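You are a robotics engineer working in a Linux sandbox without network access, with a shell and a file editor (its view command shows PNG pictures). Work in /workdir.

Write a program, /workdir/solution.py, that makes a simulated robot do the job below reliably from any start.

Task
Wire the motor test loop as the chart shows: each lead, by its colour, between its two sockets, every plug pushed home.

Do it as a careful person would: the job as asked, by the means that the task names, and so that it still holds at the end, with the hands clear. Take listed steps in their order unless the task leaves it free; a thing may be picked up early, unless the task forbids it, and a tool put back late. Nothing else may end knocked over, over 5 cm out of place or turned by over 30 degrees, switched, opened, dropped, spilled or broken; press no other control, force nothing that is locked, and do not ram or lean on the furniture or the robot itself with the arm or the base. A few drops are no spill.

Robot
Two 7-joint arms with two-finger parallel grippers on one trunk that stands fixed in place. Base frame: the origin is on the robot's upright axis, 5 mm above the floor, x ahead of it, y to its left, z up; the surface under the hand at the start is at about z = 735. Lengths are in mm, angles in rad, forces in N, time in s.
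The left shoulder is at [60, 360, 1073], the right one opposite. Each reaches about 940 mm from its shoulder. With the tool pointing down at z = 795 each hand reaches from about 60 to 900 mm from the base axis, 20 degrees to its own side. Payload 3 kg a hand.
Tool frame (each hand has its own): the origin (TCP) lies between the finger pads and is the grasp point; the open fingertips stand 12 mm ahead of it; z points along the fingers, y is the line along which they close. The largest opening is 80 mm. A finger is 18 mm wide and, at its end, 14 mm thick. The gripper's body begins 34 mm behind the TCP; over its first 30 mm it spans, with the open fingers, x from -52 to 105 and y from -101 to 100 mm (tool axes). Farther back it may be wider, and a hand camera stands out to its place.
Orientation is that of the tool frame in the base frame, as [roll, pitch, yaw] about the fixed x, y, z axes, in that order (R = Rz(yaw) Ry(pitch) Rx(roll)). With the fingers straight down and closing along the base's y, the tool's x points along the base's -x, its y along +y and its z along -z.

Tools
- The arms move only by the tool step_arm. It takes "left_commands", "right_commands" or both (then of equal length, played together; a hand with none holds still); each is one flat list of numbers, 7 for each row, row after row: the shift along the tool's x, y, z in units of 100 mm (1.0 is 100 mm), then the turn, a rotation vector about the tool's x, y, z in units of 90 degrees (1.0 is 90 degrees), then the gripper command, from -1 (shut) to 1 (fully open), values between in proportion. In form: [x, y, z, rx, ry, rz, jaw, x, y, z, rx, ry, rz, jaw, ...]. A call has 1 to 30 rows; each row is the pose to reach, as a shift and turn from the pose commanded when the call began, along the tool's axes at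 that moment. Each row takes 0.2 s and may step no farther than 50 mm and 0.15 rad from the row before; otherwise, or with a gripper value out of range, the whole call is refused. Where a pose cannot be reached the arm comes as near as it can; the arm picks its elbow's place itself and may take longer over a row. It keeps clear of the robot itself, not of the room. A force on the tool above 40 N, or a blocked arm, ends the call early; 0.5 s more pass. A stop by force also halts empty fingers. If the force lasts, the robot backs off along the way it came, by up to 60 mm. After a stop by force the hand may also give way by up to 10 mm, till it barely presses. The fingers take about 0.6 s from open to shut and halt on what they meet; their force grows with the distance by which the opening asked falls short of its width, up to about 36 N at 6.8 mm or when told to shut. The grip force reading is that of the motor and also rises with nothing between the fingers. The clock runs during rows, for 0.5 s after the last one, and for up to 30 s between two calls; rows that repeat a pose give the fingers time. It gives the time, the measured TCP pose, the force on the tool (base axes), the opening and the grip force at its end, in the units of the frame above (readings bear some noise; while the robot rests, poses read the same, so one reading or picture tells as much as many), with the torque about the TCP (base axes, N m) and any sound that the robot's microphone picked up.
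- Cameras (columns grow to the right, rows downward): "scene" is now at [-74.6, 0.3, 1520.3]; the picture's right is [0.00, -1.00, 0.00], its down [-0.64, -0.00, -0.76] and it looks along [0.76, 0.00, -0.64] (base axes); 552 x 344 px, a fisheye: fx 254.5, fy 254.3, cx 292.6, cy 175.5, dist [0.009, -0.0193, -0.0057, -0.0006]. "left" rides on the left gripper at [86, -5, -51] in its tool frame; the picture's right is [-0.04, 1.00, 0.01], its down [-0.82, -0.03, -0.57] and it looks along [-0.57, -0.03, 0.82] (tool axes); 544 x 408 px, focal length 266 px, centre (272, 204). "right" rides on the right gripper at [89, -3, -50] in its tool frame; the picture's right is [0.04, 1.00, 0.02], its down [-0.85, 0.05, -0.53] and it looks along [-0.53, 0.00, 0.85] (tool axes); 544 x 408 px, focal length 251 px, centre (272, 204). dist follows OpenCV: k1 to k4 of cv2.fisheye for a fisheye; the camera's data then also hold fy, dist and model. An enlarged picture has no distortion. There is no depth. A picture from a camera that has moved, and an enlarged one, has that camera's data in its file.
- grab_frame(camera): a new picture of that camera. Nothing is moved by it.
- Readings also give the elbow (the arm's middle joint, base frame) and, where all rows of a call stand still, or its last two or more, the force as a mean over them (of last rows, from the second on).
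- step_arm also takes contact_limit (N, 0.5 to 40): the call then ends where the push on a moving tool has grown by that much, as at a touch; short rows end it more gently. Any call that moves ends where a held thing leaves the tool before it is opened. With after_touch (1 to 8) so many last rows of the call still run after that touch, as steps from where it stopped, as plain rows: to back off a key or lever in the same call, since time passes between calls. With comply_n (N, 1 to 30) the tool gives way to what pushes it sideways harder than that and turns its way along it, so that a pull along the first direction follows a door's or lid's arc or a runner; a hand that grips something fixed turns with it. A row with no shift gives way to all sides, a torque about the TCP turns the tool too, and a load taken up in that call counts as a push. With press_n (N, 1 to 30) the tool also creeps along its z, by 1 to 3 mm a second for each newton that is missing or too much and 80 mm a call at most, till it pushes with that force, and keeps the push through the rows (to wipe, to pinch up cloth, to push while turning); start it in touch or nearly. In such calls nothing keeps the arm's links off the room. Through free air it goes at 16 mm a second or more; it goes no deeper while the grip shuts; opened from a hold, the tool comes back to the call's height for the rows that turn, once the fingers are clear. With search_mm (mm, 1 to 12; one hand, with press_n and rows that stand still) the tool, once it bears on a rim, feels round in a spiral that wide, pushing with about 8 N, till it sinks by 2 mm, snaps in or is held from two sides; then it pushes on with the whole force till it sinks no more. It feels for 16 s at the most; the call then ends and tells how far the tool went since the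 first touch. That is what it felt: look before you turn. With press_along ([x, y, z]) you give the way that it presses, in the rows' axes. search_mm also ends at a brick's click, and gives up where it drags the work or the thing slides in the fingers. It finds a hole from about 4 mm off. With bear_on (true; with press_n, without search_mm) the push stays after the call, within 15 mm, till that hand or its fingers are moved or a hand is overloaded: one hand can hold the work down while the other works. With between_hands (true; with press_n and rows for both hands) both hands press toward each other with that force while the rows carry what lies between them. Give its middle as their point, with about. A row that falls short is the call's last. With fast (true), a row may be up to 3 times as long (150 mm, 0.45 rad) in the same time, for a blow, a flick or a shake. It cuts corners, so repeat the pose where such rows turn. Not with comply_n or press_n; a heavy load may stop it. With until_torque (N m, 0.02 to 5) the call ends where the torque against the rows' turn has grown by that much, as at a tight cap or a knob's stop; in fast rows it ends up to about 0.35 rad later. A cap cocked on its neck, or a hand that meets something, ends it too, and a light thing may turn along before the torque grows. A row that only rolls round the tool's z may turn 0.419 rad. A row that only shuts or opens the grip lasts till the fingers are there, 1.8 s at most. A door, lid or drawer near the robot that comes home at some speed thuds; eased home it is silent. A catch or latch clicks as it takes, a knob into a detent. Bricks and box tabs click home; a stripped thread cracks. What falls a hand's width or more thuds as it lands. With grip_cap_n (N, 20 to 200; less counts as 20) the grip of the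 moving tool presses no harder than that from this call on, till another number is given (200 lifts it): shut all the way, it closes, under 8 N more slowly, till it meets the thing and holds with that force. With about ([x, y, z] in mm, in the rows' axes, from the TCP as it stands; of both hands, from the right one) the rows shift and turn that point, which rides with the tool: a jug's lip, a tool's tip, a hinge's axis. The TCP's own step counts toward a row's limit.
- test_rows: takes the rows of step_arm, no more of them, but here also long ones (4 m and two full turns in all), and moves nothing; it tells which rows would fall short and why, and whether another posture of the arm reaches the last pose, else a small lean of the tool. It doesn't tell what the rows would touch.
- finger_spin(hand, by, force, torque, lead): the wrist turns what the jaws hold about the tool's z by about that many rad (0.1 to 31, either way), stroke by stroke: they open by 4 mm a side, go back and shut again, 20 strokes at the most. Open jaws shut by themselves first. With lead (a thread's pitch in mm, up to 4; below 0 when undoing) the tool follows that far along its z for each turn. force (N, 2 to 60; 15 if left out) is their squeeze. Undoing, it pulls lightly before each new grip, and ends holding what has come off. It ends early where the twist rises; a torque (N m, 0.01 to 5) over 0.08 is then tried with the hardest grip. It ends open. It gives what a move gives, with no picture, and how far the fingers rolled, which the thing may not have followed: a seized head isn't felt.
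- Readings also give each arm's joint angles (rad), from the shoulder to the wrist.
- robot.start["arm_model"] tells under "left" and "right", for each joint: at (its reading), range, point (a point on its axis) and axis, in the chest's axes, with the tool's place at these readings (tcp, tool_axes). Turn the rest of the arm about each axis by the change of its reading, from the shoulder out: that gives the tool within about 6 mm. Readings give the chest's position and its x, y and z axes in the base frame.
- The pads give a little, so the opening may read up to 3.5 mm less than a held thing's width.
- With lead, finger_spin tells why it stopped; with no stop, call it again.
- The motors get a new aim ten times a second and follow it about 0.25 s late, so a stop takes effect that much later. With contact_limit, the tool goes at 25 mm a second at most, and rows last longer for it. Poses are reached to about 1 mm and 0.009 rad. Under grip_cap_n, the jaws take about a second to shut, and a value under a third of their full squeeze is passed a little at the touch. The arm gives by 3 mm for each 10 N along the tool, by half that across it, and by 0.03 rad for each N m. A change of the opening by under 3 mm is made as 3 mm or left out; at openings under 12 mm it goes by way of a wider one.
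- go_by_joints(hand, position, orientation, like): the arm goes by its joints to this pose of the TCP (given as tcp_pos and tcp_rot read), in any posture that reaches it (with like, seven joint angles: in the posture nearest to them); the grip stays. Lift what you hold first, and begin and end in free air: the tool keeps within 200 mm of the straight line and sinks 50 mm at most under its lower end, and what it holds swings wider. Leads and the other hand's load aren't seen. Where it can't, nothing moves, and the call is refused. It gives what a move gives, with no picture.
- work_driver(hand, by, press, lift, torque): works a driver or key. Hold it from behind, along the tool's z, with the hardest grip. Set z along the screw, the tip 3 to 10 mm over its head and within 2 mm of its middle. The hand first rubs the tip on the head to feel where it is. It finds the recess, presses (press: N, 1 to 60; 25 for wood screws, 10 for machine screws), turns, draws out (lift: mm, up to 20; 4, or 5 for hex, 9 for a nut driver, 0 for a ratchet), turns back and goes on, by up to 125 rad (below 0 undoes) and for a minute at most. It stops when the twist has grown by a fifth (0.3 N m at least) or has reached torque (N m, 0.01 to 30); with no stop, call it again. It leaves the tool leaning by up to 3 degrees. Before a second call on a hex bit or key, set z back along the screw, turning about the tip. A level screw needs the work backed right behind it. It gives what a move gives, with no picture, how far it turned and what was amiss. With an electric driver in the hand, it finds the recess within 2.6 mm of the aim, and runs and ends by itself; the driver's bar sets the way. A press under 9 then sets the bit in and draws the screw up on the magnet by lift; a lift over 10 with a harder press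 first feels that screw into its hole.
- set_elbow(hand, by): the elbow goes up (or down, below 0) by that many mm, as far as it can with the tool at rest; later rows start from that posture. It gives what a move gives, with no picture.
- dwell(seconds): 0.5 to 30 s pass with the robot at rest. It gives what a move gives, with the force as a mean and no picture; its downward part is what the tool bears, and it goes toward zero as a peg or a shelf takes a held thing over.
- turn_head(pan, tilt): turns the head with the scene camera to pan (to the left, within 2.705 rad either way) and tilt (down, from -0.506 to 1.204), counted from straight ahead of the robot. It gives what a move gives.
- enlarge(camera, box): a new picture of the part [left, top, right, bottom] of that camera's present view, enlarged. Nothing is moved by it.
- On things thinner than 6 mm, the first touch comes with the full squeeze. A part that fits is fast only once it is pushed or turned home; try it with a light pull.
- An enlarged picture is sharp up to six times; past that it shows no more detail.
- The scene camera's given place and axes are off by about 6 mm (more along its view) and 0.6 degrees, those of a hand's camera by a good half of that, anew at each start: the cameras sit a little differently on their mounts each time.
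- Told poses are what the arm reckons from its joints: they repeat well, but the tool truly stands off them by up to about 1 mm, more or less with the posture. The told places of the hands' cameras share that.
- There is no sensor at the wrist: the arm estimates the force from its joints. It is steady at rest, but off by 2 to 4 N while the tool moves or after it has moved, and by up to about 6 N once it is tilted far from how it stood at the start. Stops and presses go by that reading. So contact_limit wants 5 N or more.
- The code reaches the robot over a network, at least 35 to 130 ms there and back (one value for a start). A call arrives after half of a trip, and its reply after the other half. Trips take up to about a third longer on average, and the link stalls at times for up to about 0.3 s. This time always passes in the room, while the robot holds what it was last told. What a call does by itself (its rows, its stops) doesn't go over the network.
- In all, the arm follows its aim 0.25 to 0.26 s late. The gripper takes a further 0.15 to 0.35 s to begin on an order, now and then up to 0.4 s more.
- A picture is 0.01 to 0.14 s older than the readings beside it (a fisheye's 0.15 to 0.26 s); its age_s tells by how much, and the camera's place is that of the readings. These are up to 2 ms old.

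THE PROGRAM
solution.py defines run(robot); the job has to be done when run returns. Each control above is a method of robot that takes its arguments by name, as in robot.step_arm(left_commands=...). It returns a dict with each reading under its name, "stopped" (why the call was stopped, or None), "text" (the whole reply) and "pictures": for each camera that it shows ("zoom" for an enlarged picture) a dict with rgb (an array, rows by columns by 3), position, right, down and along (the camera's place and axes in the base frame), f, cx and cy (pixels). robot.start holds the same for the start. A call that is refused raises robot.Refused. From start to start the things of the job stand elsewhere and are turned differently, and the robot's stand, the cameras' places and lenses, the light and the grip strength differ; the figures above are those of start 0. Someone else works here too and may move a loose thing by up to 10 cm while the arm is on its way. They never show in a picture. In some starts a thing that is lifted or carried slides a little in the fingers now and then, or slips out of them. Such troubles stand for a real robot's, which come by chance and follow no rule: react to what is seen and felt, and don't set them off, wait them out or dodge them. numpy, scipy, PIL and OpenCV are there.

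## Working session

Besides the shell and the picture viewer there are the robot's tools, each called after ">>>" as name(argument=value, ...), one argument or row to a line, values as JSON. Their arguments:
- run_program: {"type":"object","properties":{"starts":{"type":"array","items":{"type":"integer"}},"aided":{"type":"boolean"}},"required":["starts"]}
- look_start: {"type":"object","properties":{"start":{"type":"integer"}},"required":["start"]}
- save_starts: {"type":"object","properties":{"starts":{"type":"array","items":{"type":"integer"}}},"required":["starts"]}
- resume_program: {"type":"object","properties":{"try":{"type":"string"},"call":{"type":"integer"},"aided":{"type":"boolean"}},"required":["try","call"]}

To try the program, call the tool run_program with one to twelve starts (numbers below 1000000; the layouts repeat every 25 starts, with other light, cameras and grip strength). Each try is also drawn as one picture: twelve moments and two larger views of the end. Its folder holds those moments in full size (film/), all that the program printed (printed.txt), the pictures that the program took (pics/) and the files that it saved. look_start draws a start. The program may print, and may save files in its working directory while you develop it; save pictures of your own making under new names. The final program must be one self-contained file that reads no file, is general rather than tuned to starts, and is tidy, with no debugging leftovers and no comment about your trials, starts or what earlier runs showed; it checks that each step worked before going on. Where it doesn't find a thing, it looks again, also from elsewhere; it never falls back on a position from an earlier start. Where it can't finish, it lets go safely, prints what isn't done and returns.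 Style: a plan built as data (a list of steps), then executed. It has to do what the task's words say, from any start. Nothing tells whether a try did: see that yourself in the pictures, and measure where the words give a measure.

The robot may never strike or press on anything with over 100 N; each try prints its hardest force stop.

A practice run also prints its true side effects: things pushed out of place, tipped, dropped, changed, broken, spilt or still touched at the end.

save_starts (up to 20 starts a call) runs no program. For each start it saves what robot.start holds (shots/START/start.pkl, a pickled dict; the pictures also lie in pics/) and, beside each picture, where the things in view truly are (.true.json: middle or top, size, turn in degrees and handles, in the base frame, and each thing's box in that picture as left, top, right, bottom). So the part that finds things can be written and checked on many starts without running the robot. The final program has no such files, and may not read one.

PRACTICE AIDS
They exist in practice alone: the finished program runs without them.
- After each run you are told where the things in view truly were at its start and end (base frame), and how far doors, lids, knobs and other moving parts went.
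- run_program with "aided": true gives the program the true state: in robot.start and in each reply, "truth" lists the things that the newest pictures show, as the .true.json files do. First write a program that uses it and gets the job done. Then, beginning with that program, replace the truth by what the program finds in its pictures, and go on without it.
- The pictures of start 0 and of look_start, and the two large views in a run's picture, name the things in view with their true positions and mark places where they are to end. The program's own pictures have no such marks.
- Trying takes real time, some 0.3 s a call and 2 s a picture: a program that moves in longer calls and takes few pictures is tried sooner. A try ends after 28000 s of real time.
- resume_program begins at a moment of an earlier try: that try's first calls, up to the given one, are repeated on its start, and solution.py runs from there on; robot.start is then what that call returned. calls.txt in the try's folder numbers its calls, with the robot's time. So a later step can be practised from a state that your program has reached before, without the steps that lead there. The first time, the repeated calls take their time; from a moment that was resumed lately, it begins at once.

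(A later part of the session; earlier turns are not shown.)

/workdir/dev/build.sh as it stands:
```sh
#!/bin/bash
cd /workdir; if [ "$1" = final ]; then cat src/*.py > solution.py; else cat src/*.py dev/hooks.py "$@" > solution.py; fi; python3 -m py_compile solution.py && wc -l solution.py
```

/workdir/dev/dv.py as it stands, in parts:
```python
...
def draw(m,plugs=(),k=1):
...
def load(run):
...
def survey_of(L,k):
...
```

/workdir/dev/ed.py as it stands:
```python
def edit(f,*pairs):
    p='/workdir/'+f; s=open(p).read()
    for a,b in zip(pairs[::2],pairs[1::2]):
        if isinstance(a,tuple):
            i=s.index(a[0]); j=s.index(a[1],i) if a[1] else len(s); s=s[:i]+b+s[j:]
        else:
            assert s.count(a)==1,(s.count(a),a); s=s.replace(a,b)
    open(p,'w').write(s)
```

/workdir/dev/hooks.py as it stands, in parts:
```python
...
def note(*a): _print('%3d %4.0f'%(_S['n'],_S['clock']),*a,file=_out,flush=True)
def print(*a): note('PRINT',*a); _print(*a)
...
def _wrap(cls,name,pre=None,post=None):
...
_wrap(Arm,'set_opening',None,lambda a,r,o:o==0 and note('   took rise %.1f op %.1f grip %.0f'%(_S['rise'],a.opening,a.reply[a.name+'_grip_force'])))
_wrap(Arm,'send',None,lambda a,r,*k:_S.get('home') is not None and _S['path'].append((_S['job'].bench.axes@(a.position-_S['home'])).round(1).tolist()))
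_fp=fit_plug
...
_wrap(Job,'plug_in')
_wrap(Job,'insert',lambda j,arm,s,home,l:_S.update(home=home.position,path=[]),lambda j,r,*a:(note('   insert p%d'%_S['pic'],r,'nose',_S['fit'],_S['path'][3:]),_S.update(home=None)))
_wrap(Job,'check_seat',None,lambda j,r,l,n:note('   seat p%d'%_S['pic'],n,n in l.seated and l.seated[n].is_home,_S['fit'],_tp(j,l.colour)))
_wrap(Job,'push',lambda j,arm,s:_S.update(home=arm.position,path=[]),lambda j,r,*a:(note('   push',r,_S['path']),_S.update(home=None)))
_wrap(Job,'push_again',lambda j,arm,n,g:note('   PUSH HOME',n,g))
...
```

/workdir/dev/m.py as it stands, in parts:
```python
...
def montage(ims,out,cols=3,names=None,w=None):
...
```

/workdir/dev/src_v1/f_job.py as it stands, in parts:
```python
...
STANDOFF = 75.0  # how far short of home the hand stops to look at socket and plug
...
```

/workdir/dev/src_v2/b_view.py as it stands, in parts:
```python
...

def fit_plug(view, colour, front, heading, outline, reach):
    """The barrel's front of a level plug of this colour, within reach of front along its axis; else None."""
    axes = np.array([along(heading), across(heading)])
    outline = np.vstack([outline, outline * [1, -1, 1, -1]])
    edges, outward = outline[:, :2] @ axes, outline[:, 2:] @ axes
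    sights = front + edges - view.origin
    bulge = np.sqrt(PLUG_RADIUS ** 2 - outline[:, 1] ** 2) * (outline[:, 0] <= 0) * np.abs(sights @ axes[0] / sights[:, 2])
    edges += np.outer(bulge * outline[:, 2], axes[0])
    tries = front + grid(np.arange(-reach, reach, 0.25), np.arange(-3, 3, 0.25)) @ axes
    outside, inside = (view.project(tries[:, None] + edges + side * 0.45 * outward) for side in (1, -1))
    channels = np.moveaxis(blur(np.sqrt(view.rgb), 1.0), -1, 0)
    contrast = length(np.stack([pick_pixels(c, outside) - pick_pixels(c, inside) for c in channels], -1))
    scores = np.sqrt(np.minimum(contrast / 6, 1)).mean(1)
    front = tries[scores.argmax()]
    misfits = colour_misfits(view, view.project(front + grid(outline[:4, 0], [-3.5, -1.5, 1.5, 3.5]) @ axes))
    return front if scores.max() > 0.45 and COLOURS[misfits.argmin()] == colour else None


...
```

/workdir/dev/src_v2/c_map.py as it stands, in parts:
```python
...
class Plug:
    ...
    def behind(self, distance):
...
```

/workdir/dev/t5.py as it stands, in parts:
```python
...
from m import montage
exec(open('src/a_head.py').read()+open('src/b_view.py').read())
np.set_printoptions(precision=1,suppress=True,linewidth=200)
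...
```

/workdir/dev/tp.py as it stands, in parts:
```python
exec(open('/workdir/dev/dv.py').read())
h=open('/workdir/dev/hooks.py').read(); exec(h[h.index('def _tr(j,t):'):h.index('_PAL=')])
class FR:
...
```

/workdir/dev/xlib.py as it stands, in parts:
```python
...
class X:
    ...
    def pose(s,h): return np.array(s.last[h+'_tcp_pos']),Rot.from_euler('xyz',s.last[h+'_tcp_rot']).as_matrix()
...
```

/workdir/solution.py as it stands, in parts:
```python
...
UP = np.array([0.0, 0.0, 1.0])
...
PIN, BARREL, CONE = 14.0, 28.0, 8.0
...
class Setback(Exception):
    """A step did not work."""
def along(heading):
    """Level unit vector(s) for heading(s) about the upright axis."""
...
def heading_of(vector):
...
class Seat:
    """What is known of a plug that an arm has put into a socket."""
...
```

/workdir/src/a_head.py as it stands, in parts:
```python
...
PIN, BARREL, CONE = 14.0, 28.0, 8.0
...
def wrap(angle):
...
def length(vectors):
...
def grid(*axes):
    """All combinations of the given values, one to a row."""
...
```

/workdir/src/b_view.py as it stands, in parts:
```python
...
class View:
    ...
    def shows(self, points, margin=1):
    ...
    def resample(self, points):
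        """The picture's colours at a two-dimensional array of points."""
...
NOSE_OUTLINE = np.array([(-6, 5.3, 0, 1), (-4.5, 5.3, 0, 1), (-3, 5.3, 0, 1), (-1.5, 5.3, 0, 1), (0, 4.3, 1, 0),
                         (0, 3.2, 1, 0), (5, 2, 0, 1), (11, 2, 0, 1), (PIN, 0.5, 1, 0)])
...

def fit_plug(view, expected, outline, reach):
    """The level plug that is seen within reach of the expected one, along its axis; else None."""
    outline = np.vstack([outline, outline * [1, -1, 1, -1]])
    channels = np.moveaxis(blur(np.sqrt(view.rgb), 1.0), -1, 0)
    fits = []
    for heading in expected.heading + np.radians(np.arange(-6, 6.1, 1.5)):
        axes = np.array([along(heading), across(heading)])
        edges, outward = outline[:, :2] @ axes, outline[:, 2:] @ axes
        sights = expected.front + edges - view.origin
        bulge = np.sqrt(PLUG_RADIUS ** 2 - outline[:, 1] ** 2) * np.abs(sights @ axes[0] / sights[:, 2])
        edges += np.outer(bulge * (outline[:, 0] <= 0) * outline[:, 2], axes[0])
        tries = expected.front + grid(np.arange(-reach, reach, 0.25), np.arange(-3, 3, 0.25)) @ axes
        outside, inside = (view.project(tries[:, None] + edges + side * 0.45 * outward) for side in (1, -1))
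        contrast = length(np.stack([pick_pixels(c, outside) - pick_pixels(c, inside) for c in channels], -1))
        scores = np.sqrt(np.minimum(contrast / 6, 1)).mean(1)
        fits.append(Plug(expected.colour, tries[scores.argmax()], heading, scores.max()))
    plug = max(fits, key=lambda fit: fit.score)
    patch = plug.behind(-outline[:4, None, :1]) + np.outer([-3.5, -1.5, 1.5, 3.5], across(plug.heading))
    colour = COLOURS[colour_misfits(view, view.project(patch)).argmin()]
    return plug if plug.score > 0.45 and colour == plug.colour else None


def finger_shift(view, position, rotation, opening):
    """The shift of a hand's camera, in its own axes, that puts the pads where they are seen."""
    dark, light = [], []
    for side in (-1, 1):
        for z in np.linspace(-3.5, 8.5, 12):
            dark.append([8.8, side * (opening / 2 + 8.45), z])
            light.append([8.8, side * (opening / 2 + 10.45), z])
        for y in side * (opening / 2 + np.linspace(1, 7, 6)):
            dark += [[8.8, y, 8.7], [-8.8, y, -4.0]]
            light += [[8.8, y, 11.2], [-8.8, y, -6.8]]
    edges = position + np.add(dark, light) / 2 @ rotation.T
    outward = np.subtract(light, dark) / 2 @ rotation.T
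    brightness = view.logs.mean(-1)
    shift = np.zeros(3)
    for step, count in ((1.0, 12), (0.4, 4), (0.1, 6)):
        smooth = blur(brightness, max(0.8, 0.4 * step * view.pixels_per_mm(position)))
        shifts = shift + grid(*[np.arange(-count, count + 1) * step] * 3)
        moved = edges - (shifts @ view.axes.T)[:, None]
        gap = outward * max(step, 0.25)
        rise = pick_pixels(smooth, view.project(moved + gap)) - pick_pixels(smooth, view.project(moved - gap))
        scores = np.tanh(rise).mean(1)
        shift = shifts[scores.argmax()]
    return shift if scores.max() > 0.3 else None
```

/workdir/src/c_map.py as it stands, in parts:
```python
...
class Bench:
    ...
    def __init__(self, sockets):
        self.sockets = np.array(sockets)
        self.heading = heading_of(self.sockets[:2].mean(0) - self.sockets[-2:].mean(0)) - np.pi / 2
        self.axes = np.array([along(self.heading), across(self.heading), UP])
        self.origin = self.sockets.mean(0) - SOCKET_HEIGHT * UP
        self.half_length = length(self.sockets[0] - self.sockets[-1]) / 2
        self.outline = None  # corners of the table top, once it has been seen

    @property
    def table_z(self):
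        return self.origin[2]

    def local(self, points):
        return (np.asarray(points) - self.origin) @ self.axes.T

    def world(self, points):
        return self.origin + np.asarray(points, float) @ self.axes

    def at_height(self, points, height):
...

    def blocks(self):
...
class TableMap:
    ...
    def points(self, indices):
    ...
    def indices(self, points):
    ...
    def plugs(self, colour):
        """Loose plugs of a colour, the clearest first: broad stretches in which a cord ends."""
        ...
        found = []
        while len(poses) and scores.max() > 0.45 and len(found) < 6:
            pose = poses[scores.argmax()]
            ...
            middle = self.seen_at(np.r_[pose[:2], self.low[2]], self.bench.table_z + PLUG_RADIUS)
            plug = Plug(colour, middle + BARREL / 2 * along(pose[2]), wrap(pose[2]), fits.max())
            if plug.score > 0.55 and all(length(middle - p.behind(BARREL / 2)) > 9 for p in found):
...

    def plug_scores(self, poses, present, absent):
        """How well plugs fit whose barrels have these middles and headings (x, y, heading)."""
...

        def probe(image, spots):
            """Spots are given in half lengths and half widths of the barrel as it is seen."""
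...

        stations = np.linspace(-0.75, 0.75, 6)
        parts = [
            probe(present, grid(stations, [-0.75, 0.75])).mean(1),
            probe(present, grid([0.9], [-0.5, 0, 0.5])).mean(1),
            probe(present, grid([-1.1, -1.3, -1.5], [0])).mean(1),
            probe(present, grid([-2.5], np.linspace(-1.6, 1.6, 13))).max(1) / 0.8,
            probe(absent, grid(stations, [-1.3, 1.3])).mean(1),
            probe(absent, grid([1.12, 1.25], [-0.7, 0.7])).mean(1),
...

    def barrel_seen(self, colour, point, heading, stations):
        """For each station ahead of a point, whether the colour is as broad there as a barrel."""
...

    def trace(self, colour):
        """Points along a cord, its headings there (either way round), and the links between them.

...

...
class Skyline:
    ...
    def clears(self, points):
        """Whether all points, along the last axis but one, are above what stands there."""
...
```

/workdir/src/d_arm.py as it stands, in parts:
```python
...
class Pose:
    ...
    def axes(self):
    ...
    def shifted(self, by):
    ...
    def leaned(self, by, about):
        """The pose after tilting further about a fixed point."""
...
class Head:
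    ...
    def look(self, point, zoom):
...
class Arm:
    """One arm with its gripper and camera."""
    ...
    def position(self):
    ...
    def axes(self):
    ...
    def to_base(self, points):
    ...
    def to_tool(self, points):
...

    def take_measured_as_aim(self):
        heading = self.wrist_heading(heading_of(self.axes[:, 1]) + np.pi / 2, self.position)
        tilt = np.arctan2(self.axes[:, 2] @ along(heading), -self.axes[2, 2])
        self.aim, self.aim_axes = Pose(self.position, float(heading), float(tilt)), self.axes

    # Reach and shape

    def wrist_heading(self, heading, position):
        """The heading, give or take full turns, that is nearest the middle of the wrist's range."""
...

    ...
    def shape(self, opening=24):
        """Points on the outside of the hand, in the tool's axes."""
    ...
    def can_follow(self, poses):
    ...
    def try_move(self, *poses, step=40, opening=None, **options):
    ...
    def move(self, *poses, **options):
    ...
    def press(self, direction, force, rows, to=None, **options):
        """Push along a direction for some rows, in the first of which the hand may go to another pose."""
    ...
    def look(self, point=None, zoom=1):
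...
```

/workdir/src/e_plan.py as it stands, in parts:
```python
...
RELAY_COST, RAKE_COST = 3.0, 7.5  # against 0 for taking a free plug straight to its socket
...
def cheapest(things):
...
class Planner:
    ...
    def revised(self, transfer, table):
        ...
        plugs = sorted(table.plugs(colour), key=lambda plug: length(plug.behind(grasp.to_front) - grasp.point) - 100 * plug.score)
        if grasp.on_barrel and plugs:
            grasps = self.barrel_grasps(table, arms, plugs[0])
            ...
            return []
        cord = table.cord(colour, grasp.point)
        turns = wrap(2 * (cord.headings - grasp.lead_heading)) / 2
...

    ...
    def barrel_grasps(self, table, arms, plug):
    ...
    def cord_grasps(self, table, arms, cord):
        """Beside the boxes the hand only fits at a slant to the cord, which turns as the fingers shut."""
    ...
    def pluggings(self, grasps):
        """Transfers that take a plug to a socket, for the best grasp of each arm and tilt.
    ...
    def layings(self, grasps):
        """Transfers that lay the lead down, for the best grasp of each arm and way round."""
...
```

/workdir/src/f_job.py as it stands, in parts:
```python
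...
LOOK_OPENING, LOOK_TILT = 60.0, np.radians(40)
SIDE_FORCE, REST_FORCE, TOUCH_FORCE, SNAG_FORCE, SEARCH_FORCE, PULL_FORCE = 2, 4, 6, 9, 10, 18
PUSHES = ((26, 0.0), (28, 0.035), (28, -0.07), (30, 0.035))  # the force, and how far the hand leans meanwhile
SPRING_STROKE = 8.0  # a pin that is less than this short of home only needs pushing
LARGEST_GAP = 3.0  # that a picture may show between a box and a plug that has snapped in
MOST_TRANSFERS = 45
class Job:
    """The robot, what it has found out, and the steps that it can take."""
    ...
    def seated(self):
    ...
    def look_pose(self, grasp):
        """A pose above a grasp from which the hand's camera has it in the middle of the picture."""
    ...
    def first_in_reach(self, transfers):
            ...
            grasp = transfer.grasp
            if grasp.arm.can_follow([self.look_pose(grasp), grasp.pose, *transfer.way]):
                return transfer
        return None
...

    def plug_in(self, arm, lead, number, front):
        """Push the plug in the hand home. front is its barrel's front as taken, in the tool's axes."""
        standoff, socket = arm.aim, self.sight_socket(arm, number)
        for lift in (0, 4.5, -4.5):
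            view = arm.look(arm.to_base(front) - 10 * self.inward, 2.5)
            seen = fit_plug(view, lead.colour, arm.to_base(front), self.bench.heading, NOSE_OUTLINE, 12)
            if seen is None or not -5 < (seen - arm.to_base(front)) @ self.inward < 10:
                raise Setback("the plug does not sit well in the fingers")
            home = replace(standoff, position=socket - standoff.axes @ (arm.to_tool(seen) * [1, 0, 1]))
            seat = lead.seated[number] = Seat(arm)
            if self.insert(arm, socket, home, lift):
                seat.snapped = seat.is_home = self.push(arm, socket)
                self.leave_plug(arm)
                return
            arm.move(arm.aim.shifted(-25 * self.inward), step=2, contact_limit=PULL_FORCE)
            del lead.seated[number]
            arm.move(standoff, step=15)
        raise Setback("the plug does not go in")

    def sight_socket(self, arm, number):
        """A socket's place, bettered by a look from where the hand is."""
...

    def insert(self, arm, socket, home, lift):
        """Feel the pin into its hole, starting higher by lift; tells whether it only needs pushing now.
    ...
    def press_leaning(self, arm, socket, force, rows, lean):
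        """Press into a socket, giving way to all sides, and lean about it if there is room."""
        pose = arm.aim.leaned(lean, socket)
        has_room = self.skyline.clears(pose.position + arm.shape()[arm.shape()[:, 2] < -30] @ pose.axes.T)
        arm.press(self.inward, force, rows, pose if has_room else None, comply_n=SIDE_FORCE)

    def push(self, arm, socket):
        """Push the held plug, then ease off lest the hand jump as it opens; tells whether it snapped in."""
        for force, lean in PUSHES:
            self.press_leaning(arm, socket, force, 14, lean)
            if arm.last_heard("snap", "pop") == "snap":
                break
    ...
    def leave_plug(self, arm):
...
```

```bash
cd /workdir && cat > /tmp/e1.py <<'E'
exec(open('/workdir/dev/ed.py').read())
old=open('/workdir/runs/031_start10/solution.py').read()
old=old[old.index('def fit_plug(view, colour'):old.index('def finger_shift')]
edit('src/b_view.py',('def fit_plug(','def finger_shift'),old)
edit('src/f_job.py',
('SIDE_FORCE, REST_FORCE','LARGEST_GAP'),'''SIDE_FORCE, REST_FORCE, TOUCH_FORCE, SNAG_FORCE, ENTRY_FORCE, PULL_FORCE = 2, 4, 6, 9, 10, 18
PUSHES = ((26, 0.0), (28, 0.035), (28, -0.07), (30, 0.035))  # the force, and how far the hand leans meanwhile
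# How far to the left and above the hand aims, one after the other, till the pin finds its hole.
AIMS = ((0, 0), (0, -2.3), (0, 2.3), (0, -4.6), (0, -6.9), (0, -9.2), (0, 4.6), (2, 0), (-2, 0), (0, -1))
CAUGHT_DEPTH, GUIDED_DEPTH = 2.5, 6.0  # of a pin that has found its hole, and of one that only needs pushing
''',
('    def plug_in(','    def sight_socket('),'''    def plug_in(self, arm, lead, number, front):
        """Push the plug in the hand home. front is its barrel's front as taken, in the tool's axes."""
        standoff, socket = arm.aim, self.sight_socket(arm, number)
        view = arm.look(arm.to_base(front) - 10 * self.inward, 2.5)
        seen = fit_plug(view, lead.colour, arm.to_base(front), arm.heading, NOSE_OUTLINE, 12)
        if seen is None or not -7 < (seen - arm.to_base(front)) @ self.inward < 10:
            raise Setback("the plug does not sit well in the fingers")
        home = replace(standoff, position=socket - standoff.axes @ arm.to_tool(seen))
        arm.move(home.shifted(-(PIN + 22) * self.inward), step=15)
        arm.move(home.shifted(-(PIN + 12) * self.inward), step=2.5)
        seat = lead.seated[number] = Seat(arm)
        if not self.insert(arm, socket, home):
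            del lead.seated[number]
            arm.move(standoff, step=15)
            raise Setback("the plug does not go in")
        seat.snapped = seat.is_home = self.push(arm, socket)
        self.leave_plug(arm)

''',
('    def insert(','    def push(self'),'''    def insert(self, arm, socket, home):
        """Feel the pin into its hole; tells whether it only needs pushing now, else it ends clear of the box.

        A plug that is not level in the fingers binds; the hand then goes up or down till it slides.
        """
        def depth():
            return (arm.position - home.position) @ self.inward + face

        face = PIN  # how far short of home the hand is when the pin meets the box
        for offset in AIMS:
            aim = home.shifted(offset @ self.bench.axes[1:])
            arm.take_measured_as_aim()
            arm.move(aim.shifted(-(face + 4) * self.inward), step=2.5)
            arm.take_measured_as_aim()
            arm.try_move(aim, step=1.2, contact_limit=TOUCH_FORCE)
            if depth() < GUIDED_DEPTH:
                arm.press(self.inward, ENTRY_FORCE, 8, comply_n=SIDE_FORCE)
            face -= min(depth(), 0)
            for rise in np.copysign(2, home.position[2] - arm.position[2]) * np.array([1, 1, 1, 1, -5, -1]):
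                if CAUGHT_DEPTH < depth() < GUIDED_DEPTH:
                    arm.press(self.inward, ENTRY_FORCE, 8, arm.aim.shifted(rise * UP))
            if depth() >= GUIDED_DEPTH:
                return True
            arm.move(arm.aim.shifted(-(depth() + 6) * self.inward), step=2.5)
        return False

''',
'''            self.press_leaning(arm, socket, force, 14, lean)
''','''            pose = arm.aim.leaned(lean, socket)
            has_room = self.skyline.clears(pose.position + arm.shape()[arm.shape()[:, 2] < -30] @ pose.axes.T)
            arm.press(self.inward, force, 14, pose if has_room else None, comply_n=SIDE_FORCE)
''',
'''            if grasp.arm.can_follow([self.look_pose(grasp), grasp.pose, *transfer.way]):
''','''            stroke = [] if transfer.socket is None else [transfer.way[-1].shifted(STANDOFF * self.inward - 15 * UP)]
            if grasp.arm.can_follow([self.look_pose(grasp), grasp.pose, *transfer.way, *stroke]):
''')
edit('src/d_arm.py','''    @property
    def opening(self):''','''    @property
    def heading(self):
        return float(self.wrist_heading(heading_of(self.axes[:, 1]) + np.pi / 2, self.position))

    @property
    def opening(self):''',
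('        heading = self.wrist_heading(heading_of(self.axes[:, 1]) + np.pi / 2, self.position)\n','    # Reach and shape'),
'''        tilt = np.arctan2(self.axes[:, 2] @ along(self.heading), -self.axes[2, 2])
        self.aim, self.aim_axes = Pose(self.position, self.heading, float(tilt)), self.axes

''')
edit('src/c_map.py',('    def barrel_seen(','    def trace('),'')
E
python3 /tmp/e1.py; head -c 600 dev/t[5-9].py | head -70
```

```text
==> dev/t5.py <==
import sys,pickle,time;sys.path.insert(0,'dev')
from m import montage
exec(open('src/a_head.py').read()+open('src/b_view.py').read())
np.set_printoptions(precision=1,suppress=True,linewidth=200)
for s in (4,7,9,12,15,17):
    L=pickle.load(open(f'runs/009_start{s}/log.pkl','rb'))
    t0=time.time()
    v=View(L['wide']);near=np.array([800,40,775.]);r=find_terminals(v,near,10,(95,135))
    P=v.on_plane(r,near);print(s,P[[0,9]].ravel(),length(P[8]-P[0])/4,np.degrees(heading_of(P[0]-P[9]))-90)
    v=View(L['chart']);near=np.array([1060,40,905.]);r=find_terminals(v,near,7,(45,85))
    if r is not 
==> dev/t6.py <==
exec(open('/workdir/dev/dv.py').read())
ims=[];im2=[]
for s in (4,7,9,12,15,17):
    L=pickle.load(open(f'runs/009_start{s}/log.pkl','rb'))
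    T=L['full']['truth'];tz=np.mean([o['centre'][2] for o in T if 'plug' in o['name']])-5.5
    v=View(L['wide']);near=np.array([800,40,tz+33.5]);r=find_terminals(v,near,10,(112,150),0.365)
    b=Bench(v.on_plane(r,near))
    t0=time.time()
    C=b.world(grid([-400,70],[-450,560],[0]));V=[View(L[k]) for k in('t1','t0','t2')]
    b.outline=b.world(grid([-260,60],[-300,400],[3.5]))
    m=TableMap(b,V,C,1.0,3.5)
    b.outline=None
    m=TableMap(b,V,C,1.0,3.5
==> dev/t7.py <==
exec(open('/workdir/dev/dv.py').read())
L=load('015_start15'); b=bench_of(L)
for k in range(4,18):
    if L[k]['f']>300: continue
    v=View(pic(L,k),L[k]['shift'])
    print(k,L[k]['cam'],b.local(L[k]['pose'][0]),[(n,find_socket(v,g+[5,5,0],b.heading,n%2,42) is not None) for n,g in enumerate(b.sockets) if v.shows(g,12)])

==> dev/t8.py <==
exec(open('/workdir/dev/dv.py').read())
ims=[]
for run,k,spots in(('013_start0',23,[(-45,272),(-40,-188)]),('013_start0',126,[(-27,-234)]),('013_start1',166,[(-120,48)]),('013_start1',23,[(-54,189)]),('013_start1',149,[(-172,-260)])):
    L=load(run); b,V,m,_=survey_of(L,k)
    for s in spots:
        c=b.world([*s,3.5]); i=np.round(m.indices(c)).astype(int); idx=np.indices((90,90)).transpose(1,2,0)+i-45
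        v=[v for v in V if v.shows(c,30)][0]; im=v.resample(m.points(idx))
        lab=PAL[m.labels[idx[...,0],idx[...,1]]]
        print(run,k,im[45,45],np.median(im.reshape(-1,3),0),[round(f
==> dev/t9.py <==
exec(open('dev/dv.py').read())
np.set_printoptions(precision=2)
for r in ('013_start0','013_start1','015_start0','015_start15'):
    L=load(r); b=bench_of(L)
    ks=[k for k in L if isinstance(k,int) and L[k]['ctx']=='plug_in']
    for k in ks:
        if k-1 in ks: continue
        p=pic(L,k+1); pos,ax=p['pose']; v=View(p,p['shift'])
        T=min([o for o in p['truth'] if 'plug' in o['name']],key=lambda o:length(o['centre']-pos)); col=T['name'].split()[0]
        tilt=np.arccos(-ax[2,2])
        guess=pos+(GRIP_BEHIND+np.mean(low_stretch(tilt,5.5)))*b.axes[0]-(finger_drop(tilt)-5.5)*UP
     
```

```bash
cd /workdir && cat > dev/t13.py <<'E'
exec(open('/workdir/dev/dv.py').read())
from multiprocessing import Pool
import os
def one(r):
    L=load(r); out=[]; n=miss=false=0
    f='/tmp/maps_%s.pkl'%r
    if not os.path.exists(f):
        M={}
        for k in sorted(x[1] for x in L if isinstance(x,tuple) and x[0]=='seated'):
            if L[k]['cam']=='scene': M[k]=survey_of(L,k)[2]
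        pickle.dump(M,open(f,'wb'))
    for k,m in pickle.load(open(f,'rb')).items():
        b=m.bench; T={}
        for i in (k-2,k-1,k):
            for o in L[i]['truth']:
                if o['name'].endswith('plug') and b.local(o['centre'])[2]<25: T[o['name'],tuple(np.round(np.array(o['centre'])/6))]=o
        for c,s,seated,_ in L['leads',k]:
            t=[np.array(o['centre']) for (nm,_),o in T.items() if nm.startswith(c)]
            P=m.plugs(c)[:2-len(seated)]; n+=len(t)
            for x in t:
                if not any(length((p.behind(11)-x)[:2])<4.5 for p in P): miss+=1; out.append('M%d:%s%s'%(k,c,b.local(x)[:2].round().astype(int).tolist()))
            for p in P:
                if len(t)>=2-len(seated) and not any(length((p.behind(11)-x)[:2])<4.5 for x in t): false+=1; out.append('F%d:%s%s%.2f'%(k,c,b.local(p.behind(11))[:2].round().astype(int).tolist(),p.score))
    return '%s n %d miss %d false %d %s'%(r,n,miss,false,' '.join(out).replace(', ',',')[:420])
with Pool(2) as P:
    for l in P.map(one,[r.split('/')[-1] for a in sys.argv[1:] for r in sorted(glob.glob('/workdir/runs/'+a))]): print(l)
E
time python3 dev/t13.py '031_*'
cat > /tmp/e2.py <<'E'
exec(open('/workdir/dev/ed.py').read())
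edit('src/c_map.py','''        stations = np.linspace(-0.75, 0.75, 6)
''','''        stations = np.linspace(-0.75, 0.75, 6)
        bends = np.linspace(-1.9, 1.9, 31)
        cord = np.column_stack([-1.57 - 0.93 * np.cos(bends), 2.3 * np.sin(bends)])
''','''            probe(present, grid([-2.5], np.linspace(-1.6, 1.6, 13))).max(1) / 0.8,
''','''            (np.minimum(probe(present, cord) / 0.8, 1) * np.minimum(1.2 - 0.25 * np.abs(bends), 1)).max(1),
''')
E
python3 /tmp/e2.py; time python3 dev/t13.py '031_*'
```

```text
031_start10 n 75 miss 0 false 0 
031_start11 n 77 miss 0 false 0 
031_start13 n 83 miss 0 false 0 
031_start14 n 102 miss 0 false 0 
031_start16 n 92 miss 0 false 0 
031_start18 n 138 miss 7 false 2 M89:blue[-163,-227] M89:black[-124,-269] M96:yellow[-155,334] M114:yellow[-188,-143] M121:yellow[-188,-143] M128:blue[-155,237] F128:blue[-158,231]0.78 M135:blue[-155,237] F135:blue[-158,230]0.79
031_start19 n 73 miss 0 false 0 
031_start6 n 115 miss 34 false 5 M66:yellow[-174,241] M73:yellow[-173,241] F73:yellow[-163,220]0.63 M80:yellow[-173,241] F80:yellow[-163,220]0.63 M87:yellow[-173,241] F87:yellow[-163,220]0.64 M110:yellow[-237,18] M114:yellow[-179,-15] M118:yellow[-227,48] M122:yellow[-190,0] M126:yellow[-229,64] M130:yellow[-185,-4] M134:yellow[-229,66] M138:yellow[-189,6] M142:yellow[-227,71] M146:yellow[-194,13] M150:yellow[-229,77] M154:yellow[-211,14] M158:yello
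031_start10 n 75 miss 0 false 0 
031_start11 n 77 miss 0 false 0 
031_start13 n 83 miss 0 false 0 
031_start14 n 102 miss 1 false 1 M85:yellow[-238,162] F85:yellow[-183,-240]0.70
031_start16 n 92 miss 0 false 0 
031_start18 n 138 miss 7 false 2 M89:blue[-163,-227] M89:black[-124,-269] M96:yellow[-155,334] M114:yellow[-188,-143] M121:yellow[-188,-143] M128:blue[-155,237] F128:blue[-158,231]0.78 M135:blue[-155,237] F135:blue[-158,230]0.79
031_start19 n 73 miss 0 false 0 
031_start6 n 115 miss 3 false 3 M73:yellow[-173,241] F73:yellow[-162,219]0.69 M80:yellow[-173,241] F80:yellow[-162,219]0.69 M87:yellow[-173,241] F87:yellow[-162,219]0.69
real	0m40.037s
user	1m4.658s
sys	0m2.155s

real	0m13.075s
user	0m21.312s
sys	0m1.033s
```

```bash
cd /workdir && cat > dev/t14.py <<'E'
exec(open('/workdir/dev/dv.py').read())
ims=[];nm=[]
for a in sys.argv[1:]:
    run,k,col,x,y=a.split(','); k=int(k); L=load(run); b,V,m,_=survey_of(L,k)
    c=b.world([float(x),float(y),3.5]); i=np.round(m.indices(c)).astype(int); idx=np.indices((110,110)).transpose(1,2,0)+i-55
    v=[v for v in V if v.shows(c,10)][0]; im=v.resample(m.points(idx))[::-1,::-1,::-1].astype(np.uint8)
    P=m.plugs(col); print(a,[(b.local(p.behind(11))[:2].round().tolist(),round(np.degrees(p.heading-b.heading)),round(float(p.score),2)) for p in P])
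    d=draw(m,P,3)[::-1,::-1][(i[0]-55)*3:(i[0]+55)*3,(i[1]-55)*3:(i[1]+55)*3][::-1,::-1]
    ims+=[cv2.resize(im,None,fx=3,fy=3),np.ascontiguousarray(d)]; nm+=[run[9:]+' %d '%k+col,'']
montage(ims,'/workdir/dev/v.png',4,nm,300)
E
python3 dev/t14.py 031_start14,85,yellow,-238,162 031_start14,85,yellow,-183,-240 031_start18,89,blue,-163,-227 031_start18,89,black,-124,-269 031_start18,96,yellow,-155,334 031_start18,114,yellow,-188,-143 031_start18,128,blue,-155,237 031_start6,73,yellow,-173,241
```

```text
031_start14,85,yellow,-238,162 [([-160.0, -262.0], -40, 0.93), ([-183.0, -240.0], 138, 0.7), ([-235.0, 162.0], 150, 0.68)]
031_start14,85,yellow,-183,-240 [([-160.0, -262.0], -40, 0.93), ([-183.0, -240.0], 138, 0.7), ([-235.0, 162.0], 150, 0.68)]
031_start18,89,blue,-163,-227 [([-259.0, 237.0], 131, 0.81)]
031_start18,89,black,-124,-269 [([-85.0, 214.0], 92, 0.92)]
031_start18,96,yellow,-155,334 [([-189.0, -142.0], -79, 0.77)]
031_start18,114,yellow,-188,-143 [([-126.0, 335.0], 72, 0.95)]
031_start18,128,blue,-155,237 [([-144.0, -238.0], -85, 0.85), ([-158.0, 231.0], 49, 0.78), ([-147.0, 240.0], 39, 0.58)]
031_start6,73,yellow,-173,241 [([-282.0, -208.0], -94, 0.95), ([-162.0, 219.0], -84, 0.69), ([-171.0, 241.0], 129, 0.66)]
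```

View /workdir/dev/v.png

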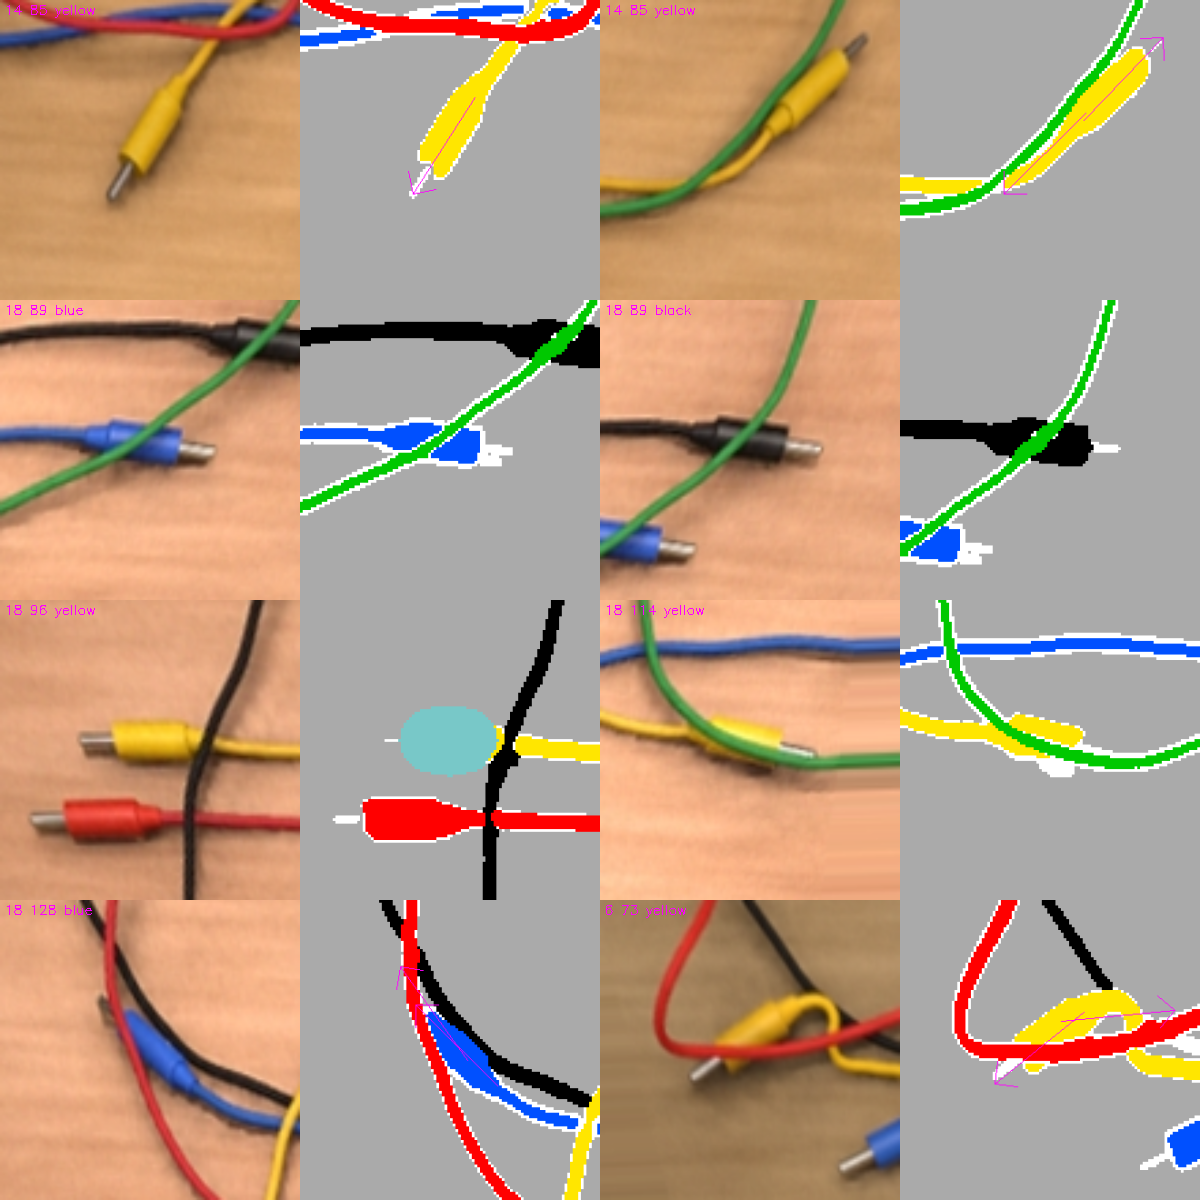

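```bash
cd /workdir && cat > /tmp/e3.py <<'E'
exec(open('/workdir/dev/ed.py').read())
edit('src/c_map.py',('            plug = Plug(colour, middle + BARREL','    def plug_scores'),'''            found.append(Plug(colour, middle + BARREL / 2 * along(pose[2]), wrap(pose[2]), fits.max()))
        plugs = []
        for plug in sorted(found, key=lambda plug: -plug.score):
            taken = [other.behind(distance) for other in plugs for distance in (14, 28, 42)]
            if plug.score > 0.55 and all(length(plug.behind(BARREL / 2) - spot) > 9 for spot in taken):
                plugs.append(plug)
        return plugs

''','and len(found) < 6:','and len(found) < 8:')
edit('src/e_plan.py',('        if grasp.on_barrel and plugs:','        cord = table.cord(colour, grasp.point)'),'''        grasps = self.barrel_grasps(table, arms, plugs[0]) if plugs else []
        direct = self.pluggings(grasps)
        if any(transfer.cost < RELAY_COST for transfer in direct):
            return cheapest(direct)
        if grasp.on_barrel:
            by_cord = self.cord_grasps(table, arms, table.cord(colour, plugs[0].front)) if plugs else []
            return cheapest(direct + self.layings(grasps) + self.layings(by_cord))
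''')
edit('dev/hooks.py',"lambda j,arm,s,home,l:_S.update(home=home.position,path=[])","lambda j,arm,s,home:_S.update(home=home.position,path=[])",
"_S['path'][3:]","_S['path']",
"_wrap(Arm,'send',None,lambda a,r,*k:_S.get('home') is not None and _S['path'].append((_S['job'].bench.axes@(a.position-_S['home'])).round(1).tolist()))",
'''_send=Arm.send
def _snd(a,poses,**k):
    r=_send(a,poses,**k)
    if _S.get('home') is not None and k: _S['path'].append(('c' if 'comply_n' in k else 'p' if 'press_n' in k else '|')+'%.1f,%.1f,%.1f'%tuple(_S['job'].bench.axes@(a.position-_S['home'])))
    return r
Arm.send=_snd''')
s=open('/workdir/dev/hooks.py').read().replace("_S['fit'],_S['path'])","_S['fit'],' '.join(_S['path']))").replace("r,_S['path'])","r,' '.join(_S['path']))"); open('/workdir/dev/hooks.py','w').write(s)
E
python3 /tmp/e3.py; python3 dev/t13.py '031_*' | cut -c1-150
cat > dev/e40.py <<'E'
# inject aiming errors and pitch
_ins0=Job.insert
_ERR=[(0,0,0),(0,0,0),(0,2.0,0),(0,0,10),(1.2,0,0),(0,-2.5,0),(0,0,6),(0,0,13),(-2.2,0,0),(0,3.5,0)]
def _inj(j,arm,socket,home):
    k=_S['inj']=_S.get('inj',-1)+1
    u,z,p=_ERR[k] if k<10 else (0,0,0)
    note('   inject',u,z,p)
    return _ins0(j,arm,socket,home.leaned(np.radians(p),socket-19*j.inward).shifted(np.array([0,u,z+p/5])@j.bench.axes))
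Job.insert=_inj
E
dev/build.sh dev/e40.py
```

```text
031_start10 n 75 miss 0 false 0 
031_start11 n 77 miss 0 false 0 
031_start13 n 83 miss 0 false 0 
031_start14 n 102 miss 0 false 0 
031_start16 n 92 miss 0 false 0 
031_start18 n 138 miss 7 false 2 M89:blue[-163,-227] M89:black[-124,-269] M96:yellow[-155,334] M114:yellow[-188,-143] M121:yellow[-188,-143] M128:blue
031_start19 n 73 miss 0 false 0 
031_start6 n 115 miss 3 false 3 M73:yellow[-173,241] F73:yellow[-162,219]0.69 M80:yellow[-173,241] F80:yellow[-162,219]0.69 M87:yellow[-173,241] F87:y
1818 solution.py
```

>>> run_program(
  starts=[18,20,21,22],
  aided=true,
)

```text
start 18: the program ran to its end; ended at 1227 s after 676 calls; force stops 0; side effects: none; picture: runs/032_start18/film.png
truly, at the start (base frame, mm): red test lead middle [643.0, 83.0, 743.0]; red plug middle [637.0, 326.0, 746.0], turned 128.0 degrees; red plug middle [648.0, -159.0, 746.0], turned 177.0 degrees; yellow test lead middle [629.0, 73.0, 743.0]; yellow plug middle [664.0, 307.0, 746.0], turned 5.0 degrees; yellow plug middle [597.0, -162.0, 746.0], turned 172.0 degrees; green test lead middle [737.0, -99.0, 743.0]; green plug middle [738.0, 140.0, 746.0], turned -7.0 degrees; green plug middle [686.0, -329.0, 746.0], turned 157.0 degrees; blue test lead middle [606.0, -11.0, 744.0]; blue plug middle [554.0, 219.0, 746.0], turned -141.0 degrees; blue plug middle [600.0, -243.0, 746.0], turned -27.0 degrees; black test lead middle [688.0, -54.0, 743.0]; black plug middle [728.0, 184.0, 746.0], turned 177.0 degrees; black plug middle [676.0, -295.0, 746.0], turned 7.0 degrees; orange fuse link middle [756.0, 462.0, 752.0], turned -36.0 degrees
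truly, at the end (base frame, mm): red test lead middle [681.0, 154.0, 755.0]; red plug middle [794.0, 73.0, 772.0], turned -93.0 degrees; yellow test lead middle [685.0, -29.0, 753.0]; yellow plug middle [778.0, -186.0, 772.0], turned -96.0 degrees; green test lead middle [660.0, -208.0, 751.0]; green plug middle [770.0, -316.0, 772.0], turned 83.0 degrees; green plug middle [781.0, -141.0, 772.0], turned -95.0 degrees; blue test lead middle [663.0, -157.0, 758.0]; blue plug middle [786.0, -57.0, 772.0], turned 84.0 degrees; blue plug middle [772.0, -271.0, 772.0], turned 98.0 degrees; black test lead middle [692.0, 135.0, 753.0]; black plug middle [789.0, -12.0, 772.0], turned 86.0 degrees; black dimmer knob middle [715.0, 506.0, 749.0], turned -88.0 degrees; brown spares box lid flap middle [663.0, -617.0, 742.0], turned to 0.0 degrees (shut 90.0, open 0.0); orange fuse link middle [756.0, 462.0, 752.0], turned -36.0 degrees; cream outlet module middle [744.0, 574.0, 759.0], turned -95.0 degrees
truly, parts that move: brown spares box lid flap turns from 90 (shut) to 0 (open) degrees: 0 at the start, 0 to 0 on the way, 0 at the end; brown spares box left lid wing turns from 90 (shut) to 0 (open) degrees: 0 at the start, 0 to 0 on the way, 0 at the end; brown spares box lid turns from 90 (shut) to 0 (open) degrees: 0 at the start, 0 to 0 on the way, 0 at the end; brown spares box right lid wing turns from 90 (shut) to 0 (open) degrees: 0 at the start, 0 to 0 on the way, 0 at the end
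black lead: a plug is not in its socket; trying again
red lead: a plug is not in its socket; trying again
All leads are connected.

start 20: the program ran to its end; ended at 143 s after 95 calls; force stops 0; side effects: none; picture: runs/032_start20/film.png
truly, at the start (base frame, mm): red test lead middle [649.0, 216.0, 735.0]; red plug middle [665.0, 452.0, 738.0], turned -34.0 degrees; red plug middle [651.0, -27.0, 738.0], turned -180.0 degrees; yellow test lead middle [592.0, 86.0, 737.0]; yellow plug middle [603.0, 308.0, 738.0], turned -37.0 degrees; yellow plug middle [683.0, -120.0, 738.0], turned -10.0 degrees; green test lead middle [725.0, 181.0, 735.0]; green plug middle [747.0, 386.0, 738.0], turned -33.0 degrees; green plug middle [757.0, -29.0, 738.0], turned 160.0 degrees; blue test lead middle [557.0, 25.0, 735.0]; blue plug middle [534.0, 267.0, 738.0], turned -171.0 degrees; blue plug middle [568.0, -218.0, 738.0], turned -6.0 degrees; black test lead middle [678.0, 116.0, 735.0]; black plug middle [644.0, 357.0, 738.0], turned 9.0 degrees; black plug middle [744.0, -102.0, 738.0], turned -118.0 degrees; black dimmer knob middle [639.0, 571.0, 740.0], turned -70.0 degrees
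truly, at the end (base frame, mm): red test lead middle [649.0, 216.0, 735.0]; red plug middle [651.0, -27.0, 738.0], turned -180.0 degrees; yellow test lead middle [592.0, 86.0, 737.0]; yellow plug middle [683.0, -120.0, 738.0], turned -10.0 degrees; green test lead middle [725.0, 181.0, 735.0]; green plug middle [757.0, -29.0, 738.0], turned 160.0 degrees; blue test lead middle [557.0, 25.0, 735.0]; blue plug middle [568.0, -218.0, 738.0], turned -6.0 degrees; black test lead middle [678.0, 116.0, 735.0]; black plug middle [744.0, -102.0, 738.0], turned -118.0 degrees; black dimmer knob middle [639.0, 571.0, 740.0], turned -70.0 degrees; orange fuse link middle [692.0, 552.0, 745.0], turned -74.0 degrees; brown spares box left lid wing middle [651.0, -608.0, 734.0], turned to 0.0 degrees (shut 90.0, open 0.0); brown spares box lid flap middle [743.0, -512.0, 734.0], turned to 0.0 degrees (shut 90.0, open 0.0); cream outlet module middle [645.0, 671.0, 750.0], turned -97.0 degrees; red indicator module middle [730.0, 622.0, 749.0], turned -128.0 degrees
truly, parts that move: brown spares box left lid wing turns from 90 (shut) to 0 (open) degrees: 0 at the start, 0 to 0 on the way, 0 at the end; brown spares box lid flap turns from 90 (shut) to 0 (open) degrees: 0 at the start, 0 to 0 on the way, 0 at the end; brown spares box lid turns from 90 (shut) to 0 (open) degrees: 0 at the start, 0 to 0 on the way, 0 at the end; brown spares box right lid wing turns from 90 (shut) to 0 (open) degrees: 0 at the start, 0 to 0 on the way, 0 at the end
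Could not measure the sockets: not all sockets can be measured
Not done: the red, yellow, green, blue, black lead(s).

start 21: the program ran to its end; ended at 1164 s after 646 calls; force stops 0; side effects: none; picture: runs/032_start21/film.png
truly, at the start (base frame, mm): red test lead middle [574.0, 282.0, 739.0]; red plug middle [562.0, 525.0, 741.0], turned 5.0 degrees; red plug middle [571.0, 39.0, 741.0], turned -169.0 degrees; yellow test lead middle [572.0, 155.0, 739.0]; yellow plug middle [541.0, 381.0, 741.0], turned 163.0 degrees; yellow plug middle [661.0, -53.0, 741.0], turned 5.0 degrees; green test lead middle [659.0, 296.0, 738.0]; green plug middle [611.0, 529.0, 741.0], turned -6.0 degrees; green plug middle [743.0, 69.0, 741.0], turned -159.0 degrees; blue test lead middle [477.0, 166.0, 738.0]; blue plug middle [460.0, 396.0, 741.0], turned 8.0 degrees; blue plug middle [595.0, -24.0, 741.0], turned -126.0 degrees; black test lead middle [675.0, 212.0, 739.0]; black plug middle [648.0, 429.0, 741.0], turned -140.0 degrees; black plug middle [696.0, 0.0, 741.0], turned 36.0 degrees; orange fuse link middle [540.0, 597.0, 749.0], turned -103.0 degrees
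truly, at the end (base frame, mm): red test lead middle [586.0, 335.0, 747.0]; red plug middle [718.0, 314.0, 768.0], turned 105.0 degrees; yellow test lead middle [650.0, 195.0, 754.0]; yellow plug middle [708.0, 358.0, 768.0], turned -74.0 degrees; yellow plug middle [780.0, 62.0, 768.0], turned -77.0 degrees; green test lead middle [668.0, -3.0, 748.0]; green plug middle [810.0, -64.0, 768.0], turned -80.0 degrees; blue test lead middle [664.0, 40.0, 750.0]; blue plug middle [799.0, -21.0, 768.0], turned -76.0 degrees; black test lead middle [603.0, 328.0, 746.0]; black plug middle [738.0, 232.0, 768.0], turned 106.0 degrees; orange fuse link middle [540.0, 597.0, 749.0], turned -103.0 degrees; brown spares box left lid wing middle [721.0, -492.0, 737.0], turned to 0.0 degrees (shut 90.0, open 0.0); white switch module middle [683.0, 632.0, 755.0], turned -31.0 degrees; black dimmer knob middle [498.0, 682.0, 744.0], turned -33.0 degrees; brown spares box left back ear middle [734.0, -591.0, 737.0], turned to 0.0 degrees (shut 90.0, open 0.0)
truly, parts that move: brown spares box left lid wing turns from 90 (shut) to 0 (open) degrees: 0 at the start, 0 to 0 on the way, 0 at the end; brown spares box left back ear turns from 90 (shut) to 0 (open) degrees: 0 at the start, 0 to 0 on the way, 0 at the end; brown spares box lid flap turns from 90 (shut) to 0 (open) degrees: 0 at the start, 0 to 0 on the way, 0 at the end; brown spares box lid turns from 90 (shut) to 0 (open) degrees: 0 at the start, 0 to 0 on the way, 0 at the end; brown spares box right lid wing turns from 90 (shut) to 0 (open) degrees: 0 at the start, 0 to 0 on the way, 0 at the end
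yellow lead: it is caught on something; trying again
yellow lead: a plug is not in its socket; trying again
yellow lead: the fingers do not hold it (they are 0.0 mm apart); trying again
All leads are connected.

start 22: the program ran to its end; ended at 1443 s after 787 calls; force stops 0; side effects: none; picture: runs/032_start22/film.png
truly, at the start (base frame, mm): red test lead middle [640.0, 203.0, 740.0]; red plug middle [602.0, 445.0, 743.0], turned 88.0 degrees; red plug middle [677.0, -38.0, 743.0], turned -175.0 degrees; yellow test lead middle [493.0, 165.0, 740.0]; yellow plug middle [501.0, 378.0, 743.0], turned 152.0 degrees; yellow plug middle [572.0, -48.0, 743.0], turned 3.0 degrees; green test lead middle [699.0, 57.0, 743.0]; green plug middle [720.0, 272.0, 743.0], turned 153.0 degrees; green plug middle [808.0, -150.0, 743.0], turned 32.0 degrees; blue test lead middle [616.0, 88.0, 740.0]; blue plug middle [527.0, 310.0, 743.0], turned -152.0 degrees; blue plug middle [606.0, -138.0, 743.0], turned -29.0 degrees; black test lead middle [663.0, 114.0, 742.0]; black plug middle [645.0, 344.0, 744.0], turned -96.0 degrees; black plug middle [728.0, -112.0, 743.0], turned -8.0 degrees; orange fuse link middle [602.0, 528.0, 750.0], turned -24.0 degrees
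truly, at the end (base frame, mm): red test lead middle [609.0, 271.0, 750.0]; red plug middle [714.0, 377.0, 772.0], turned -80.0 degrees; red plug middle [737.0, 249.0, 772.0], turned -81.0 degrees; yellow test lead middle [655.0, 140.0, 751.0]; yellow plug middle [782.0, -7.0, 772.0], turned -80.0 degrees; yellow plug middle [729.0, 296.0, 772.0], turned 100.0 degrees; green test lead middle [671.0, -66.0, 752.0]; green plug middle [805.0, -135.0, 772.0], turned 100.0 degrees; blue test lead middle [661.0, -7.0, 751.0]; blue plug middle [797.0, -88.0, 772.0], turned -92.0 degrees; black test lead middle [627.0, 270.0, 751.0]; black plug middle [706.0, 424.0, 772.0], turned -80.0 degrees; orange fuse link middle [602.0, 528.0, 750.0], turned -24.0 degrees; black dimmer knob middle [558.0, 653.0, 746.0], turned -108.0 degrees; brown spares box left lid wing middle [691.0, -555.0, 739.0], turned to 0.0 degrees (shut 90.0, open 0.0); white switch module middle [713.0, 624.0, 756.0], turned -111.0 degrees
truly, parts that move: brown spares box left lid wing turns from 90 (shut) to 0 (open) degrees: 0 at the start, 0 to 0 on the way, 0 at the end; brown spares box lid flap turns from 90 (shut) to 0 (open) degrees: 0 at the start, 0 to 0 on the way, 0 at the end; brown spares box left back ear turns from 90 (shut) to 0 (open) degrees: 0 at the start, 0 to 0 on the way, 0 at the end; brown spares box lid turns from 90 (shut) to 0 (open) degrees: 0 at the start, 0 to 0 on the way, 0 at the end; brown spares box right lid wing turns from 90 (shut) to 0 (open) degrees: 0 at the start, 0 to 0 on the way, 0 at the end
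black lead: the plug does not sit well in the fingers; trying again
black lead: a plug is not in its socket; trying again
black lead: the plug does not sit well in the fingers; trying again
yellow lead: a plug is not in its socket; trying again
All leads are connected.
```

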